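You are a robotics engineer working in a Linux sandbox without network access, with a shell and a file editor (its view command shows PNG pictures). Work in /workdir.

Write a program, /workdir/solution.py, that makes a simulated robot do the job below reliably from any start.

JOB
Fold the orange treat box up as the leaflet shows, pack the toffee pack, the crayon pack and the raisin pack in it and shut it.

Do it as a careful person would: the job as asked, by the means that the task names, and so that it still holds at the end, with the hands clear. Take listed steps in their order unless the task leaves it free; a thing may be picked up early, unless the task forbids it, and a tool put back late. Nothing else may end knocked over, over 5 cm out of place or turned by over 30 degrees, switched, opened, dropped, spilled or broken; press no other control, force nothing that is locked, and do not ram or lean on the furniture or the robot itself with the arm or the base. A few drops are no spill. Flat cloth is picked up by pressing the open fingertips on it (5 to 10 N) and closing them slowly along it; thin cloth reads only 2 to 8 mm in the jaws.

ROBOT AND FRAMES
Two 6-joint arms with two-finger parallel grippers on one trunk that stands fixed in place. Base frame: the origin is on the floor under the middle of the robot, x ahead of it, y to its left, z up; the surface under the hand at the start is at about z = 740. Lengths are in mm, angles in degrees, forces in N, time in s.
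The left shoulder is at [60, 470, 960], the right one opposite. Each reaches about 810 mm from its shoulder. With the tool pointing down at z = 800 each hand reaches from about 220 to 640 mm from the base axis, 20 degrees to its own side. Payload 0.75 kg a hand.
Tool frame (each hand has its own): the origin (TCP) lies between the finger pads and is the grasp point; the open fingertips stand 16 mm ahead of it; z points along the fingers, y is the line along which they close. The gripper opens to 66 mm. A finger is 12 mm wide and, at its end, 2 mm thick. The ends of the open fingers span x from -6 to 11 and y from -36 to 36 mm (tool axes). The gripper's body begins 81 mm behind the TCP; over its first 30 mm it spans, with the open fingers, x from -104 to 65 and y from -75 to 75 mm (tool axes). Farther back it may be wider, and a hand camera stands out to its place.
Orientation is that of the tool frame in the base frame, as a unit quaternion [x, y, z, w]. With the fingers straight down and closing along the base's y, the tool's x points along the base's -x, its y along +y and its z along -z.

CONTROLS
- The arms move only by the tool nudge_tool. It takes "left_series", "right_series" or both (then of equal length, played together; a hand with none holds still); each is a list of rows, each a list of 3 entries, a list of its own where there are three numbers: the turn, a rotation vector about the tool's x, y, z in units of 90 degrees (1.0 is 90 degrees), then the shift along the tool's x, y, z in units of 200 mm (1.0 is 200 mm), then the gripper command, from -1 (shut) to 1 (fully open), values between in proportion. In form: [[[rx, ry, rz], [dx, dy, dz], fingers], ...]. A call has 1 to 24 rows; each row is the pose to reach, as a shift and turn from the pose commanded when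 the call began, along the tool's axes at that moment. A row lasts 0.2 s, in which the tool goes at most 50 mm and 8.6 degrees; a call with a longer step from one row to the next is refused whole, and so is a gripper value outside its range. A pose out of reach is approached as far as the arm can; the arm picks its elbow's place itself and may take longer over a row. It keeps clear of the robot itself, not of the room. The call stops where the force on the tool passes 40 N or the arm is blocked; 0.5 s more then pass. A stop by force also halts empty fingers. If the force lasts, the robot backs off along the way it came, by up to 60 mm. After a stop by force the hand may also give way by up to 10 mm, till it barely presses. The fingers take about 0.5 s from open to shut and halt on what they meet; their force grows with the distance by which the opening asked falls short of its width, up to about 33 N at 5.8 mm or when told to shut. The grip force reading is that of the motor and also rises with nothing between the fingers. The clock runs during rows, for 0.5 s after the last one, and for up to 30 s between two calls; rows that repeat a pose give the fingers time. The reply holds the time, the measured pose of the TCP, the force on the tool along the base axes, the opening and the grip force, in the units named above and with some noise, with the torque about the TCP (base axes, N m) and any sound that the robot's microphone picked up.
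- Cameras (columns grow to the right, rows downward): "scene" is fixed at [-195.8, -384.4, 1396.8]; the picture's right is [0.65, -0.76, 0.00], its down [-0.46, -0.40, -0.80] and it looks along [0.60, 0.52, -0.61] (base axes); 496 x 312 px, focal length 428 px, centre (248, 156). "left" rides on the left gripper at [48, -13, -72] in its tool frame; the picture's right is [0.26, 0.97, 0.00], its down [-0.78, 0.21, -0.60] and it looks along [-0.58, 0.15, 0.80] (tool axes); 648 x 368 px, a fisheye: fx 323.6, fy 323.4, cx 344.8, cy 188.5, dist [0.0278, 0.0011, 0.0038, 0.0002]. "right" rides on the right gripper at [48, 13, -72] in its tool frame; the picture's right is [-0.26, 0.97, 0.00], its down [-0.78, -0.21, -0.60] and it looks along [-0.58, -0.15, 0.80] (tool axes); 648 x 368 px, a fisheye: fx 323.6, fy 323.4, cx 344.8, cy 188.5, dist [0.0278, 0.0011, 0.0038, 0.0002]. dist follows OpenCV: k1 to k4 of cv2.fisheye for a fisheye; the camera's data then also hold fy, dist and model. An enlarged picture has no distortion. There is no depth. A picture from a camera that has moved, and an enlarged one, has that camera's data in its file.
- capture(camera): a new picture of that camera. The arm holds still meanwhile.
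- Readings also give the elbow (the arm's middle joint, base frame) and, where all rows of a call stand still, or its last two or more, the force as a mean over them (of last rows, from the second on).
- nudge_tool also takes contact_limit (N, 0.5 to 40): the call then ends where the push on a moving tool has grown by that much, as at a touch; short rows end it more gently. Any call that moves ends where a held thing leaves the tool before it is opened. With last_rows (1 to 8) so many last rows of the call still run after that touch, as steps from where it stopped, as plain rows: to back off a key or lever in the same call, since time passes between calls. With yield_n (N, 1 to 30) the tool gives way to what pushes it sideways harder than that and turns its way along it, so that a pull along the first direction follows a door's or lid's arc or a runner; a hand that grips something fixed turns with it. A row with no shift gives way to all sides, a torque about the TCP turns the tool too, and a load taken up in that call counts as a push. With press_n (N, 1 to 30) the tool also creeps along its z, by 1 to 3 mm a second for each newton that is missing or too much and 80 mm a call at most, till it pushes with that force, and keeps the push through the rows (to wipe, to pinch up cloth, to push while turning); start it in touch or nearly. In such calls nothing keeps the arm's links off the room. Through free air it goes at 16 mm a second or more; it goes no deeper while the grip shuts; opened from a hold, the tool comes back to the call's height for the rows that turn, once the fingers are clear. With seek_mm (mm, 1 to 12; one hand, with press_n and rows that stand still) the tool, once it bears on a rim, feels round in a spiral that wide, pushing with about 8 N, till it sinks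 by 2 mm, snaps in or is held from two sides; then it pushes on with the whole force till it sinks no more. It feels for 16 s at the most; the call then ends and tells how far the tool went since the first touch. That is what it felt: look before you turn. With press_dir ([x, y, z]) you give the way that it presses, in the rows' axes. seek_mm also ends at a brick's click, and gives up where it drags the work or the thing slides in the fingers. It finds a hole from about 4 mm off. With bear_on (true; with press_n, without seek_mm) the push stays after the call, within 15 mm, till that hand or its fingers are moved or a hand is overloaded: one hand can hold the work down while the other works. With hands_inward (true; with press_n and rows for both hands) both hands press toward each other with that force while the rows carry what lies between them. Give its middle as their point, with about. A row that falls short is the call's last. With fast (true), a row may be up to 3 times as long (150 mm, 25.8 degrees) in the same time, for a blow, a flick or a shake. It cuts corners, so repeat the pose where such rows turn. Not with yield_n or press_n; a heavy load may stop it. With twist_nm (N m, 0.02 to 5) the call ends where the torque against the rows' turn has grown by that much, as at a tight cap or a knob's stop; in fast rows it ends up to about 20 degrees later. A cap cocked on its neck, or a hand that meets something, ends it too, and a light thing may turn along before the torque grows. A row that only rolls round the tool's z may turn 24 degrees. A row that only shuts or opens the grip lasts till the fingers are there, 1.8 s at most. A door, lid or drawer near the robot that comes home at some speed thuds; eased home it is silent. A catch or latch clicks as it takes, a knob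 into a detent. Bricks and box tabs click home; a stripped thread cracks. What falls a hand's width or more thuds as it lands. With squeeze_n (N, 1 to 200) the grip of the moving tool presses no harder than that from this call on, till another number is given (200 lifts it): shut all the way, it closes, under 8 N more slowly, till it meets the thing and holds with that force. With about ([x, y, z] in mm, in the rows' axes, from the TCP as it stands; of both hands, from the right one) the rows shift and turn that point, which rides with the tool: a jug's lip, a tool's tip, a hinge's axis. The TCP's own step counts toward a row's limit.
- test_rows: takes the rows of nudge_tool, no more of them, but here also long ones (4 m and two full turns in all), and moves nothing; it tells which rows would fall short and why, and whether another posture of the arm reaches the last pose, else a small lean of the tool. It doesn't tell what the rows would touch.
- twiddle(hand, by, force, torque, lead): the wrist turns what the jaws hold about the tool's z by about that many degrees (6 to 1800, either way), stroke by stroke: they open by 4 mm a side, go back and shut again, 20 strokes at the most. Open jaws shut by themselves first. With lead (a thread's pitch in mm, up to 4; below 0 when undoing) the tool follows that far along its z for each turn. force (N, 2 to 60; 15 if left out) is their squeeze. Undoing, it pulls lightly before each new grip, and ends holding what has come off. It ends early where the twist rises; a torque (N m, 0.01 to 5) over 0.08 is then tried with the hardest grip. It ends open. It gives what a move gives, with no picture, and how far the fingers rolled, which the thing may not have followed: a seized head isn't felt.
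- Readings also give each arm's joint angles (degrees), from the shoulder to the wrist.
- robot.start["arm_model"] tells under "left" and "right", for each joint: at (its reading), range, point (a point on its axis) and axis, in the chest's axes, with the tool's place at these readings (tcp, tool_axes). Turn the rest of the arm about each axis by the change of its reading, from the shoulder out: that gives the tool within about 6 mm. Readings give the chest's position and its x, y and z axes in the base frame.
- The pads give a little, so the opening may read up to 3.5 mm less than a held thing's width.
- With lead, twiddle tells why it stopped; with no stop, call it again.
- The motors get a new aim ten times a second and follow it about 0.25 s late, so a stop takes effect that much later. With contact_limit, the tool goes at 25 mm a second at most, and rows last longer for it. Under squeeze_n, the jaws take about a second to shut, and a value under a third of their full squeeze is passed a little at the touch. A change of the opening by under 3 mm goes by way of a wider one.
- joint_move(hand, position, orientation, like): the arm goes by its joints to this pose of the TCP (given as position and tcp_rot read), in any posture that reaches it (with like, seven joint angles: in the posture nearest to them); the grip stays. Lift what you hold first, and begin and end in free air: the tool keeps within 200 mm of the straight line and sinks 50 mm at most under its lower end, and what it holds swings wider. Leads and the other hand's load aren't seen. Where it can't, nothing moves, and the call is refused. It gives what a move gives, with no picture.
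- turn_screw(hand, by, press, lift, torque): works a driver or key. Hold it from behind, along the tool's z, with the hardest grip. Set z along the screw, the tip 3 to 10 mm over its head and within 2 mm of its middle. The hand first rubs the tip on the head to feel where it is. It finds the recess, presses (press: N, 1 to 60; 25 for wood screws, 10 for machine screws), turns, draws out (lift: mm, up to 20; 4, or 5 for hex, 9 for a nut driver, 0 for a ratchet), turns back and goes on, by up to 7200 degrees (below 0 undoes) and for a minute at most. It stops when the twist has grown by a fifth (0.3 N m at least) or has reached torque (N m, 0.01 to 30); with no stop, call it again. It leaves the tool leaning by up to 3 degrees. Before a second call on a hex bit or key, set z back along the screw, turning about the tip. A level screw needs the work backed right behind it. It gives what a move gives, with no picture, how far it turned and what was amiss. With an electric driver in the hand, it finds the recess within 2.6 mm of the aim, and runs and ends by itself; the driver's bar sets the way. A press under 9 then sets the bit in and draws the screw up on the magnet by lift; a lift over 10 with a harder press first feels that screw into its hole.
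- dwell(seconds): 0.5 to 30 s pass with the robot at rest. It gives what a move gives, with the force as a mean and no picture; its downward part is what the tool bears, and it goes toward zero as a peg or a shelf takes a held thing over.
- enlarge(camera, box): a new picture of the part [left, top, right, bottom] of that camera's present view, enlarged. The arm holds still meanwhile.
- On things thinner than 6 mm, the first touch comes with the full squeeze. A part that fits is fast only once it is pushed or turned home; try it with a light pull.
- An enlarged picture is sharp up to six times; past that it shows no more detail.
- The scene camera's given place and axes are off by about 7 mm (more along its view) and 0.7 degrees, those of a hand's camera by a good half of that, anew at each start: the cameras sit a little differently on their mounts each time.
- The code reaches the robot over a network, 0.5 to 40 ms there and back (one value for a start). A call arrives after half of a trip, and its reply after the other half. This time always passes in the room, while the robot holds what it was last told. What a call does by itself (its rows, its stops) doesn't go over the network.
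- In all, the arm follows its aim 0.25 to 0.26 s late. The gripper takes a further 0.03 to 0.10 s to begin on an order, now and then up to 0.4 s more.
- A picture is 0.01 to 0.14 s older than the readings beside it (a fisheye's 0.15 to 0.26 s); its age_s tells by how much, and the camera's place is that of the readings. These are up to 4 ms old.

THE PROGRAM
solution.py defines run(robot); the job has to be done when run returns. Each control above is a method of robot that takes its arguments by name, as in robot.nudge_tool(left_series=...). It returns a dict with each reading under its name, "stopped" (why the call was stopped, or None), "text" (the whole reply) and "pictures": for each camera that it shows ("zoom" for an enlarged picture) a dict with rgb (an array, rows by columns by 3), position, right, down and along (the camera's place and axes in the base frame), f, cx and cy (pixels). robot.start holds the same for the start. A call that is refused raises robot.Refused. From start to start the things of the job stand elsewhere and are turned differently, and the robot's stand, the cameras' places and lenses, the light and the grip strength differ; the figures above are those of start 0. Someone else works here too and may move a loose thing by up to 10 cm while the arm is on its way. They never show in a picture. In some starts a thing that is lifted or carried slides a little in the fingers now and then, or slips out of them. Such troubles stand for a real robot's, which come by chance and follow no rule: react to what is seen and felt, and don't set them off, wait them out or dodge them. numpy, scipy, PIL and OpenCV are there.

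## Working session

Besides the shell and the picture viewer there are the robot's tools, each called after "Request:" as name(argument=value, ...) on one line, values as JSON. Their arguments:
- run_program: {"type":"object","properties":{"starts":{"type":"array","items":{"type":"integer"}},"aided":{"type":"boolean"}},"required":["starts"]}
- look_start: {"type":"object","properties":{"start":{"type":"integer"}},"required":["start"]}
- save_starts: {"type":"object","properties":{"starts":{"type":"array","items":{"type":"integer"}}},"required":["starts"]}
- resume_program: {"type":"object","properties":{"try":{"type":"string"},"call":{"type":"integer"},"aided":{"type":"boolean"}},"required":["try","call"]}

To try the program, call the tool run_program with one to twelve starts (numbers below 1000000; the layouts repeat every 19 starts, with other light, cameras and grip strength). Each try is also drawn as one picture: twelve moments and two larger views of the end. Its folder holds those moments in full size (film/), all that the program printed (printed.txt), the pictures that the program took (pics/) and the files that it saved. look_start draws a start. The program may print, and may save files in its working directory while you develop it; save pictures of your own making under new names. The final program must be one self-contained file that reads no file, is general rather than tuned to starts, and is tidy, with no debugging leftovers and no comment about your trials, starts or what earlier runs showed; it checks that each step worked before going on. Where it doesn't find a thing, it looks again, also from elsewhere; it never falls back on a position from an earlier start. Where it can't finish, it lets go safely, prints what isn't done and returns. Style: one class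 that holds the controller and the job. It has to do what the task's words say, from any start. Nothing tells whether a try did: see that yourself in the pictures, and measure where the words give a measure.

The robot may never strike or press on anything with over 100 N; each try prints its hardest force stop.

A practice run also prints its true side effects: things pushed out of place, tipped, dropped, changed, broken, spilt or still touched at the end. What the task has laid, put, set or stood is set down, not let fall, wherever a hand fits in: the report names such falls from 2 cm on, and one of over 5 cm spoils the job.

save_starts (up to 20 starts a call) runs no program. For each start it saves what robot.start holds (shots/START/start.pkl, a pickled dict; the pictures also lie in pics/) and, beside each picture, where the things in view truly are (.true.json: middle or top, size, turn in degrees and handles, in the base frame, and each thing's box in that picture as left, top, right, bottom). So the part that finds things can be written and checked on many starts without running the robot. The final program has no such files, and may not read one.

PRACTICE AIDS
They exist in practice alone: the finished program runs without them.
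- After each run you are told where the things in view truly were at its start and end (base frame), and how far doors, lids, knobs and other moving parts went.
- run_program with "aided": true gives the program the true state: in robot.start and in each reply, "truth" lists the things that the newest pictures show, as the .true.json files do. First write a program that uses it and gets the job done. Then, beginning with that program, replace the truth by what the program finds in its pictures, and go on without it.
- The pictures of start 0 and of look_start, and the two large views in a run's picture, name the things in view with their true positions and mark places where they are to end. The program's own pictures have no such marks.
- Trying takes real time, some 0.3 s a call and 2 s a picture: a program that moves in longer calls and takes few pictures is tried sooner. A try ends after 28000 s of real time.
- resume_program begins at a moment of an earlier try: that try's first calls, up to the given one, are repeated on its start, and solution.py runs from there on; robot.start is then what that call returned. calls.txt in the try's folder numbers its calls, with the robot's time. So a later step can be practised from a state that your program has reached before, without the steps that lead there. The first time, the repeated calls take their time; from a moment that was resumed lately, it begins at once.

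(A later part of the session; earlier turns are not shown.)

```bash
cd /workdir; cat src/a_head.py src/b_box.py src/m_ctrl.py
```

```text
"""Folds the roll-end treat box, packs three small packs into it and shuts it."""
import re
from types import SimpleNamespace

import cv2
import numpy as np
from scipy import ndimage
from scipy.spatial.transform import Rotation

HANDS = ("left", "right")
TABLE = 740.0
TIP = np.array([3.5, 0.0, 16.0])
FULL = 66.0
JOINTS = [0, 1, 3, 4, 5, 6]
JOINT_LOW = np.radians([-170, -100, 10, -172, -100, -173])
JOINT_HIGH = np.radians([170, 68, 174, 172, 122, 173])
# How far each joint trails its command after turning backward (row 0) and forward (row 1).
JOINT_LAG = np.radians([[0.16, 1.4, 0.6, 0.1, 0.25, 0.15], [-0.15, -0.6, -0.35, -0.25, -0.25, -0.1]])
LAG_SPREAD = np.radians([0.2, 0.7, 0.5, 0.4, 0.3, 0.2])
JOINT_STIFFNESS = np.array([40.0, 230.0, 190.0, 9.0, 33.0, 9.0])
SOFT_JOINTS = np.array([1.0, 0.0, 0.0, 1.0, 1.0, 1.0])
# The hand behind its fingers, as (lowest corner, highest corner) in tool axes.
HAND_BLOCKS = np.array([
    [[-20, -75, -100], [22, 75, -73]], [[-40, -25, -135], [12, 25, -98]], [[-113, -22, -138], [-38, 22, -92]],
    [[20, -24, -92], [63, 24, -68]], [[-42, -42, -225], [42, 42, -135]]], float)
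UP = np.array([0.0, 0.0, 1.0])


class GiveUp(Exception):
    """A step of the job could not be done."""


def unit(v):
    v = np.asarray(v, float)
    return v / np.linalg.norm(v, axis=-1, keepdims=True)


def rot(v):
    """Rotation matrix of a rotation vector in radians."""
    angle = np.sqrt(v[0] ** 2 + v[1] ** 2 + v[2] ** 2)
    if angle < 1e-12:
        return np.eye(3)
    x, y, z = np.asarray(v) / angle
    k = np.array([[0, -z, y], [z, 0, -x], [-y, x, 0]])
    return np.eye(3) + np.sin(angle) * k + (1 - np.cos(angle)) * k @ k


def rotvec(matrix):
    return Rotation.from_matrix(matrix).as_rotvec()


def turn(axis, degrees):
    return rot(unit(axis) * np.radians(degrees))


def heading(degrees):
    return np.array([np.cos(np.radians(degrees)), np.sin(np.radians(degrees)), 0.0])


def attitude(facing, lean=0.0, toward=0.0):
    """Tool axes: fingers down, hand camera facing that way, then fingers leant toward a heading."""
    down = np.diag([-1.0, 1.0, -1.0])
    return turn(heading(toward - 90), lean) @ turn(UP, facing) @ down


def make_arm(start, hand):
    model, chest = start["arm_model"][hand], np.array(start["chest position"])
    rest = np.radians(model["at"])[JOINTS]
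    return SimpleNamespace(
        rest=rest, points=np.array(model["point"])[JOINTS] + chest, axes=unit(np.array(model["axis"])[JOINTS]),
        tcp=np.array(model["tcp"]) + chest, frame=Rotation.from_matrix(np.array(model["tool_axes"]).T).as_matrix(),
        offset=np.zeros(6), mount=np.zeros(6), lag=JOINT_LAG.copy(),
        sent=rest.copy(), goal=rest.copy(), read=rest.copy(), width=FULL, push=np.zeros(3),
        lead=np.zeros(6), extra=np.zeros(6))


def forward(arm, q):
    """Pose of the TCP at joint angles q, with the joints' points and axes."""
    frame, shift, points, axes = np.eye(3), np.zeros(3), [], []
    for axis, point, angle in zip(arm.axes, arm.points, q - arm.rest):
        points.append(frame @ point + shift)
        axes.append(frame @ axis)
        step = rot(axis * angle)
        shift = shift + frame @ (point - step @ point)
        frame = frame @ step
    return frame @ arm.tcp + shift, frame @ arm.frame, np.array(points), np.array(axes)


def inverse(arm, place, frame, q):
    """Joint angles near q for a pose of the TCP, or None."""
    q = q.copy()
    for _ in range(40):
        p, r, points, axes = forward(arm, q)
        miss = np.r_[place - p, rotvec(frame @ r.T)]
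        if np.abs(miss[:3]).max() < 0.01 and np.abs(miss[3:]).max() < 1e-4:
            return q
        step = np.linalg.lstsq(np.vstack([np.cross(axes, p - points).T, axes.T]), miss, rcond=None)[0]
        q += step * min(1.0, 0.3 / np.abs(step).max())
    return None


def deflection(arm, q, force):
    """How far the joints must be commanded beyond q for the fingertips to push with a force."""
    place, frame, points, axes = forward(arm, q + arm.offset)
    return np.cross(axes, place + frame @ TIP - points) @ force / 1000 / JOINT_STIFFNESS


def hand_blocks(width):
    """The hand with its fingers at an opening, as blocks in tool axes."""
    slices = [(-5, 11, 0, 7, 4, 16), (-11, 14, 1, 13, -12, 4), (-18, 18, 2, 19, -28, -12), (-27, 28, 4, 27, -73, -28)]
    fingers = [[[x0, min(ys), z0], [x1, max(ys), z1]] for x0, x1, y0, y1, z0, z1 in slices for side in (-1, 1)
               for ys in [(side * (width / 2 + y0), side * (width / 2 + y1))]]
    return np.r_[HAND_BLOCKS, fingers]


def block_points(blocks, spacing=14.0):
    """Points along the edges of blocks."""
    points = []
    for low, high in blocks:
        grid = np.stack(np.meshgrid(*(np.linspace(a, b, 2 + int((b - a) / spacing)) for a, b in zip(low, high))), -1)
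        points.append(grid[((grid == low) | (grid == high)).sum(-1) >= 2])
    return np.concatenate(points)


def gap_to_blocks(points, blocks):
    beyond = np.maximum(blocks[:, 0] - points[:, None], points[:, None] - blocks[:, 1])
    return (np.linalg.norm(beyond.clip(0), axis=-1) + beyond.max(-1).clip(None, 0)).min()


def arm_gap(arms, angles, widths):
    """The least distance between the two hands and forearms."""
    shapes = []
    for hand in HANDS:
        place, frame, joints, _ = forward(arms[hand], angles[hand])
        blocks = hand_blocks(widths[hand])
        forearm = joints[4] + np.linspace(0, 1, 12)[:, None] * (joints[2] - joints[4])
        shapes.append((place, frame, blocks, block_points(blocks) @ frame.T + place, forearm))
    return min(min(gap_to_blocks((other[3] - place) @ frame, blocks),
                   gap_to_blocks((other[4] - place) @ frame, blocks) - 35)
               for (place, frame, blocks, _, _), other in zip(shapes, shapes[::-1]))
# The box's own frame: origin under the middle of its floor, x toward the lid, y to the left, z up.
CARD = 3.0


def both_sides(half):
    return half + [(x, -y) for x, y in half[::-1]]


def box_panels():
    """Each panel of the flat blank: its parent, a point of its crease, the way out from there, its outline."""
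    panels = {
        "floor": (None, (0, 0), (1, 0), both_sides([(-51.5, 83.2), (51.5, 83.2)])),
        "front": ("floor", (-51.5, 0), (-1, 0),
                  both_sides([(-89.5, 0.5), (-91, 5.5), (-95, 9.3), (-100, 10.7), (-100, 81.7), (-51.5, 81.7)])),
        "back": ("floor", (51.5, 0), (1, 0), both_sides([(51.5, 81.7), (100.5, 81.7)])),
        "lid": ("back", (100.5, 0), (1, 0), both_sides([(100.5, 73), (200.6, 73)])),
        "tuck": ("lid", (200.6, 0), (1, 0),
                 both_sides([(200.6, 68.2), (221, 68.2), (229, 67.5), (236, 63), (241, 56), (242.7, 46)]))}
    ear = [(98.5, 80), (96.5, 104), (81, 128.3), (57.5, 128.3), (54, 124.5), (54, 80)]
    for side, sign in zip(HANDS, (1, -1)):
        for name, parent, crease, outline in (
                ("back ear", "back", 80, ear), ("front ear", "front", 80, [(-x, y) for x, y in ear]),
                ("outer", "floor", 83.2, [(-52.7, 83.2), (-52.7, 132.2), (52.7, 132.2), (52.7, 83.2)]),
                ("top", side + " outer", 132.2, [(-52.7, 132.2), (-52.7, 134), (-48.7, 134), (-48.7, 139),
                                                 (48.7, 139), (48.7, 134), (52.7, 134), (52.7, 132.2)]),
                ("inner", side + " top", 139, [(-48.7, 139), (-45.8, 187.5), (-9.7, 187.5), (-8, 190.5),
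                                               (8, 190.5), (9.7, 187.5), (45.8, 187.5), (48.7, 139)]),
                ("wing", "lid", 72, [(102.5, 72), (104, 79), (109, 86), (118, 95), (130, 104), (145, 112.6),
                                     (179, 112.6), (194, 73.5), (194, 72)])):
            panels[side + " " + name] = (parent, (0, sign * crease), (0, sign), [(x, sign * y) for x, y in outline])
    return {name: SimpleNamespace(parent=parent, crease=np.r_[crease, CARD / 2], axis=np.cross(np.r_[out, 0.0], UP),
                                  outline=np.array(outline, float))
            for name, (parent, crease, out, outline) in panels.items()}


PANELS = box_panels()


def folded(angles):
    """For each panel, the turn and the shift that take points of the flat blank to where these folds put them."""
    places = {None: (np.eye(3), np.zeros(3))}
    for name, panel in PANELS.items():
        frame, shift = places[panel.parent]
        step = rot(panel.axis * np.radians(angles.get(name, 0.0)))
        places[name] = frame @ step, shift + frame @ (panel.crease - step @ panel.crease)
    return places


def on_panel(angles, name, point):
    """Where a point of the flat blank is, on a panel folded by these angles."""
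    frame, shift = folded(angles)[name]
    return frame @ np.asarray(point, float) + shift




class BoxPacker:
    """Drives both arms and does the job."""

    def __init__(self, robot):
        self.robot = robot
        self.reply = robot.start
        self.arms = {hand: make_arm(robot.start, hand) for hand in HANDS}
        self.origin, self.axes = np.zeros(3), np.eye(3)
        self.options = {}

    # ------------------------------------------------------------------ arms

    def pose(self, hand, aimed=False):
        """Where the middle of the fingertips is (or is aimed), and the tool axes, in the base frame."""
        arm = self.arms[hand]
        place, frame = forward(arm, (arm.goal if aimed else arm.read) + arm.offset)[:2]
        return place + frame @ TIP, frame

    def joints_for(self, hand, tip, frame, near=None):
        """Joint readings that put the fingertips at a pose, or None where it is out of reach."""
        arm = self.arms[hand]
        q = inverse(arm, tip - frame @ TIP, frame, (arm.goal if near is None else near) + arm.offset)
        if q is None or np.any(q - arm.offset < JOINT_LOW) or np.any(q - arm.offset > JOINT_HIGH):
            return None
        return q - arm.offset

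    def take_reply(self, reply):
        self.reply = reply
        for hand, arm in self.arms.items():
            angles = np.radians(reply[hand + "_joint angles"])[JOINTS]
            frame = Rotation.from_quat(reply[hand + "_tcp_rot"]).as_matrix()
            q = inverse(arm, np.array(reply[hand + "_position"]), frame, angles)
            arm.read = angles if q is None else q

    def send(self, tracks):
        """Plays, for each hand, an equally long list of (joint command, opening)."""
        count = len(next(iter(tracks.values())))
        before = {hand: self.arms[hand].sent for hand in tracks}
        rows = []
        for k in range(count):
            parts = 1
            for hand, track in tracks.items():
                a, b = (forward(self.arms[hand], q) for q in (before[hand], track[k][0]))
                size = max(np.linalg.norm(a[0] - b[0]) / 46, np.linalg.norm(rotvec(a[1].T @ b[1])) / 0.14)
                parts = max(parts, int(np.ceil(size)))
            for part in range(1, parts + 1):
                rows.append({hand: (before[hand] + (track[k][0] - before[hand]) * part / parts, track[k][1])
                             for hand, track in tracks.items()})
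            before = {hand: track[k][0] for hand, track in tracks.items()}
        for first in range(0, len(rows), 24):
            batch, series = rows[first:first + 24], {}
            for hand in tracks:
                arm = self.arms[hand]
                p0, r0 = forward(arm, arm.sent)[:2]
                series[hand + "_series"] = [
                    [(rotvec(r0.T @ r) / (np.pi / 2)).tolist(), (r0.T @ (p - p0) / 200).tolist(), 2 * width / FULL - 1]
                    for (p, r, _, _), width in ((forward(arm, row[hand][0]), row[hand][1]) for row in batch)]
            self.take_reply(self.robot.nudge_tool(**series, **self.options))
            self.options = {}
            stopped = self.reply["stopped"] or ("out of reach" if "out of reach" in self.reply["text"] else "")
            for hand in tracks:
                arm = self.arms[hand]
                arm.sent, arm.width = batch[-1][hand]
                if stopped:
                    arm.sent = arm.read.copy()
            if "left the tool" in stopped:
                done = first + int(re.search(r"row (\d+)", stopped).group(1)) - 1
                return self.send({hand: [row[hand] for row in rows[done:]] for hand in tracks})
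            if stopped:
                for hand in tracks:
                    self.arms[hand].goal = self.arms[hand].read.copy()
                raise GiveUp("a move was cut short: " + stopped)

    def follow(self, paths, hold=0, free=True):
        """Follows lists of (joint readings, opening), leading each joint by what friction holds it back."""
        count = max(len(path) for path in paths.values()) + hold
        tracks, runs = {}, {}
        for hand, path in paths.items():
            arm = self.arms[hand]
            at, command, run, track = arm.read.copy(), arm.sent - arm.lead, np.zeros(6), []
            for k in range(count):
                q, width = path[min(k, len(path) - 1)]
                step = q - at
                moves = np.abs(step) > np.radians(0.03)
                command = np.where(moves, q - np.where(step > 0, arm.lag[1], arm.lag[0]), command)
                run = np.where(moves, np.where(run * step > 0, run + step, step), run)
                at = np.where(moves, q, at)
                arm.lead = arm.extra + (deflection(arm, q, arm.push) if arm.push.any() else 0)
                track.append((command + arm.lead, width))
            arm.goal, tracks[hand], runs[hand] = path[-1][0], track, run
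        self.send(tracks)
        if free and hold:
            for hand, run in runs.items():
                arm = self.arms[hand]
                for j in np.flatnonzero(np.abs(run) > np.radians(0.1)):
                    side = int(run[j] > 0)
                    arm.lag[side, j] += 0.6 * (arm.read[j] - arm.sent[j] - arm.lag[side, j])
                arm.lag = np.clip(arm.lag, JOINT_LAG - LAG_SPREAD, JOINT_LAG + LAG_SPREAD)

    def plan(self, hand, poses, step=8.0):
        """Joint path along straight lines through poses (tip, frame, opening) of the base frame."""
        arm = self.arms[hand]
        tip, frame = self.pose(hand, aimed=True)
        q, width, path = arm.goal, arm.width, []
        for to_tip, to_frame, to_width in poses:
            to_width = width if to_width is None else to_width
            twist = rotvec(frame.T @ to_frame)
            parts = int(max(1, np.ceil(np.linalg.norm(to_tip - tip) / step),
                            np.ceil(np.degrees(np.linalg.norm(twist)) / min(7.0, step / 2))))
            for t in np.arange(1, parts + 1) / parts:
                q = self.joints_for(hand, tip + (to_tip - tip) * t, frame @ rot(twist * t), q)
                if q is None:
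                    raise GiveUp("the %s hand cannot reach %s" % (hand, np.round(to_tip)))
                path.append((q, width + (to_width - width) * t))
            tip, frame, width = to_tip, to_frame, to_width
        return path

    def settle(self, hands, within=0.8, tries=3):
        """Corrects hands in free air until their fingertips are where they are aimed."""
        for _ in range(tries):
            late = [hand for hand in hands
                    if np.linalg.norm(self.pose(hand)[0] - self.pose(hand, aimed=True)[0]) > within]
            if not late:
                return
            self.follow({hand: [(self.arms[hand].goal, self.arms[hand].width)] for hand in late}, hold=1)

    def insist(self, hands, tries=2):
        """Leans harder on what holds the hands back from where they are aimed."""
        for _ in range(tries):
            for hand in hands:
                arm = self.arms[hand]
                arm.extra = np.clip(arm.extra + (arm.goal - arm.read) * SOFT_JOINTS, -0.09, 0.09)
            self.follow({hand: [(self.arms[hand].goal, self.arms[hand].width)] for hand in hands}, hold=1, free=False)

    def posture(self, hand, tip, frame):
        """Joint readings for a pose with the wrist not flipped, or None."""
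        arm = self.arms[hand]
        for roll, twist in ((0, 0), (1.4, 0), (-1.4, 0), (0, 2), (0, -2), (1.4, 2), (1.4, -2), (-1.4, 2), (-1.4, -2)):
            q = inverse(arm, tip - frame @ TIP, frame, np.array([arm.rest[0], 0.6, 1.6, roll, 1.0, twist]))
            if q is not None:
                q = (q - arm.offset + np.pi) % (2 * np.pi) - np.pi
                if q[4] > 0 and np.all(q > JOINT_LOW) and np.all(q < JOINT_HIGH):
                    return q
        return None

    def travel(self, hand, point, frame, width=None):
        """Goes by the joints, through free air, to a pose of the box's frame."""
        arm = self.arms[hand]
        q = self.posture(hand, self.to_base(point), self.axes @ frame)
        if q is None:
            raise GiveUp("the %s hand cannot reach %s" % (hand, np.round(self.to_base(point))))
        parts = 1 + int(np.abs(q - arm.goal).max() / 0.13)
        width = arm.width if width is None else width
        self.follow({hand: [(arm.goal + (q - arm.goal) * (k + 1) / parts, width) for k in range(parts)]})

    def press(self, hand, force):
        """Bears down on what the fingertips touch, without sliding, until the hand is moved again."""
        arm = self.arms[hand]
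        lead = deflection(arm, arm.read, -force * UP)
        slack = (arm.lag[0] - arm.lag[1]) / 2
        command = arm.read - arm.lag.mean(0) + lead + np.clip(lead, -slack, slack)
        arm.goal = arm.read.copy()
        self.send({hand: [(arm.sent + (command - arm.sent) * t, arm.width) for t in (0.5, 1.0)]})

    def to_base(self, point):
        return self.origin + self.axes @ np.asarray(point, float)

    def to_box(self, point):
        return (np.asarray(point, float) - self.origin) @ self.axes

    def go(self, step=8.0, hold=0, free=False, exact=False, **routes):
        """Moves hands together through waypoints (point, frame, opening) given in the box's frame."""
        paths = {}
        for hand, route in routes.items():
            frame, poses = self.pose(hand, aimed=True)[1], []
            for point, *more in route:
                frame = self.axes @ more[0] if more and more[0] is not None else frame
                poses.append((self.to_base(point), frame, more[1] if len(more) > 1 else None))
            paths[hand] = self.plan(hand, poses, step)
        self.follow(paths, hold=max(hold, int(exact)), free=free or exact)
        if exact:
            self.settle(list(routes))
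```

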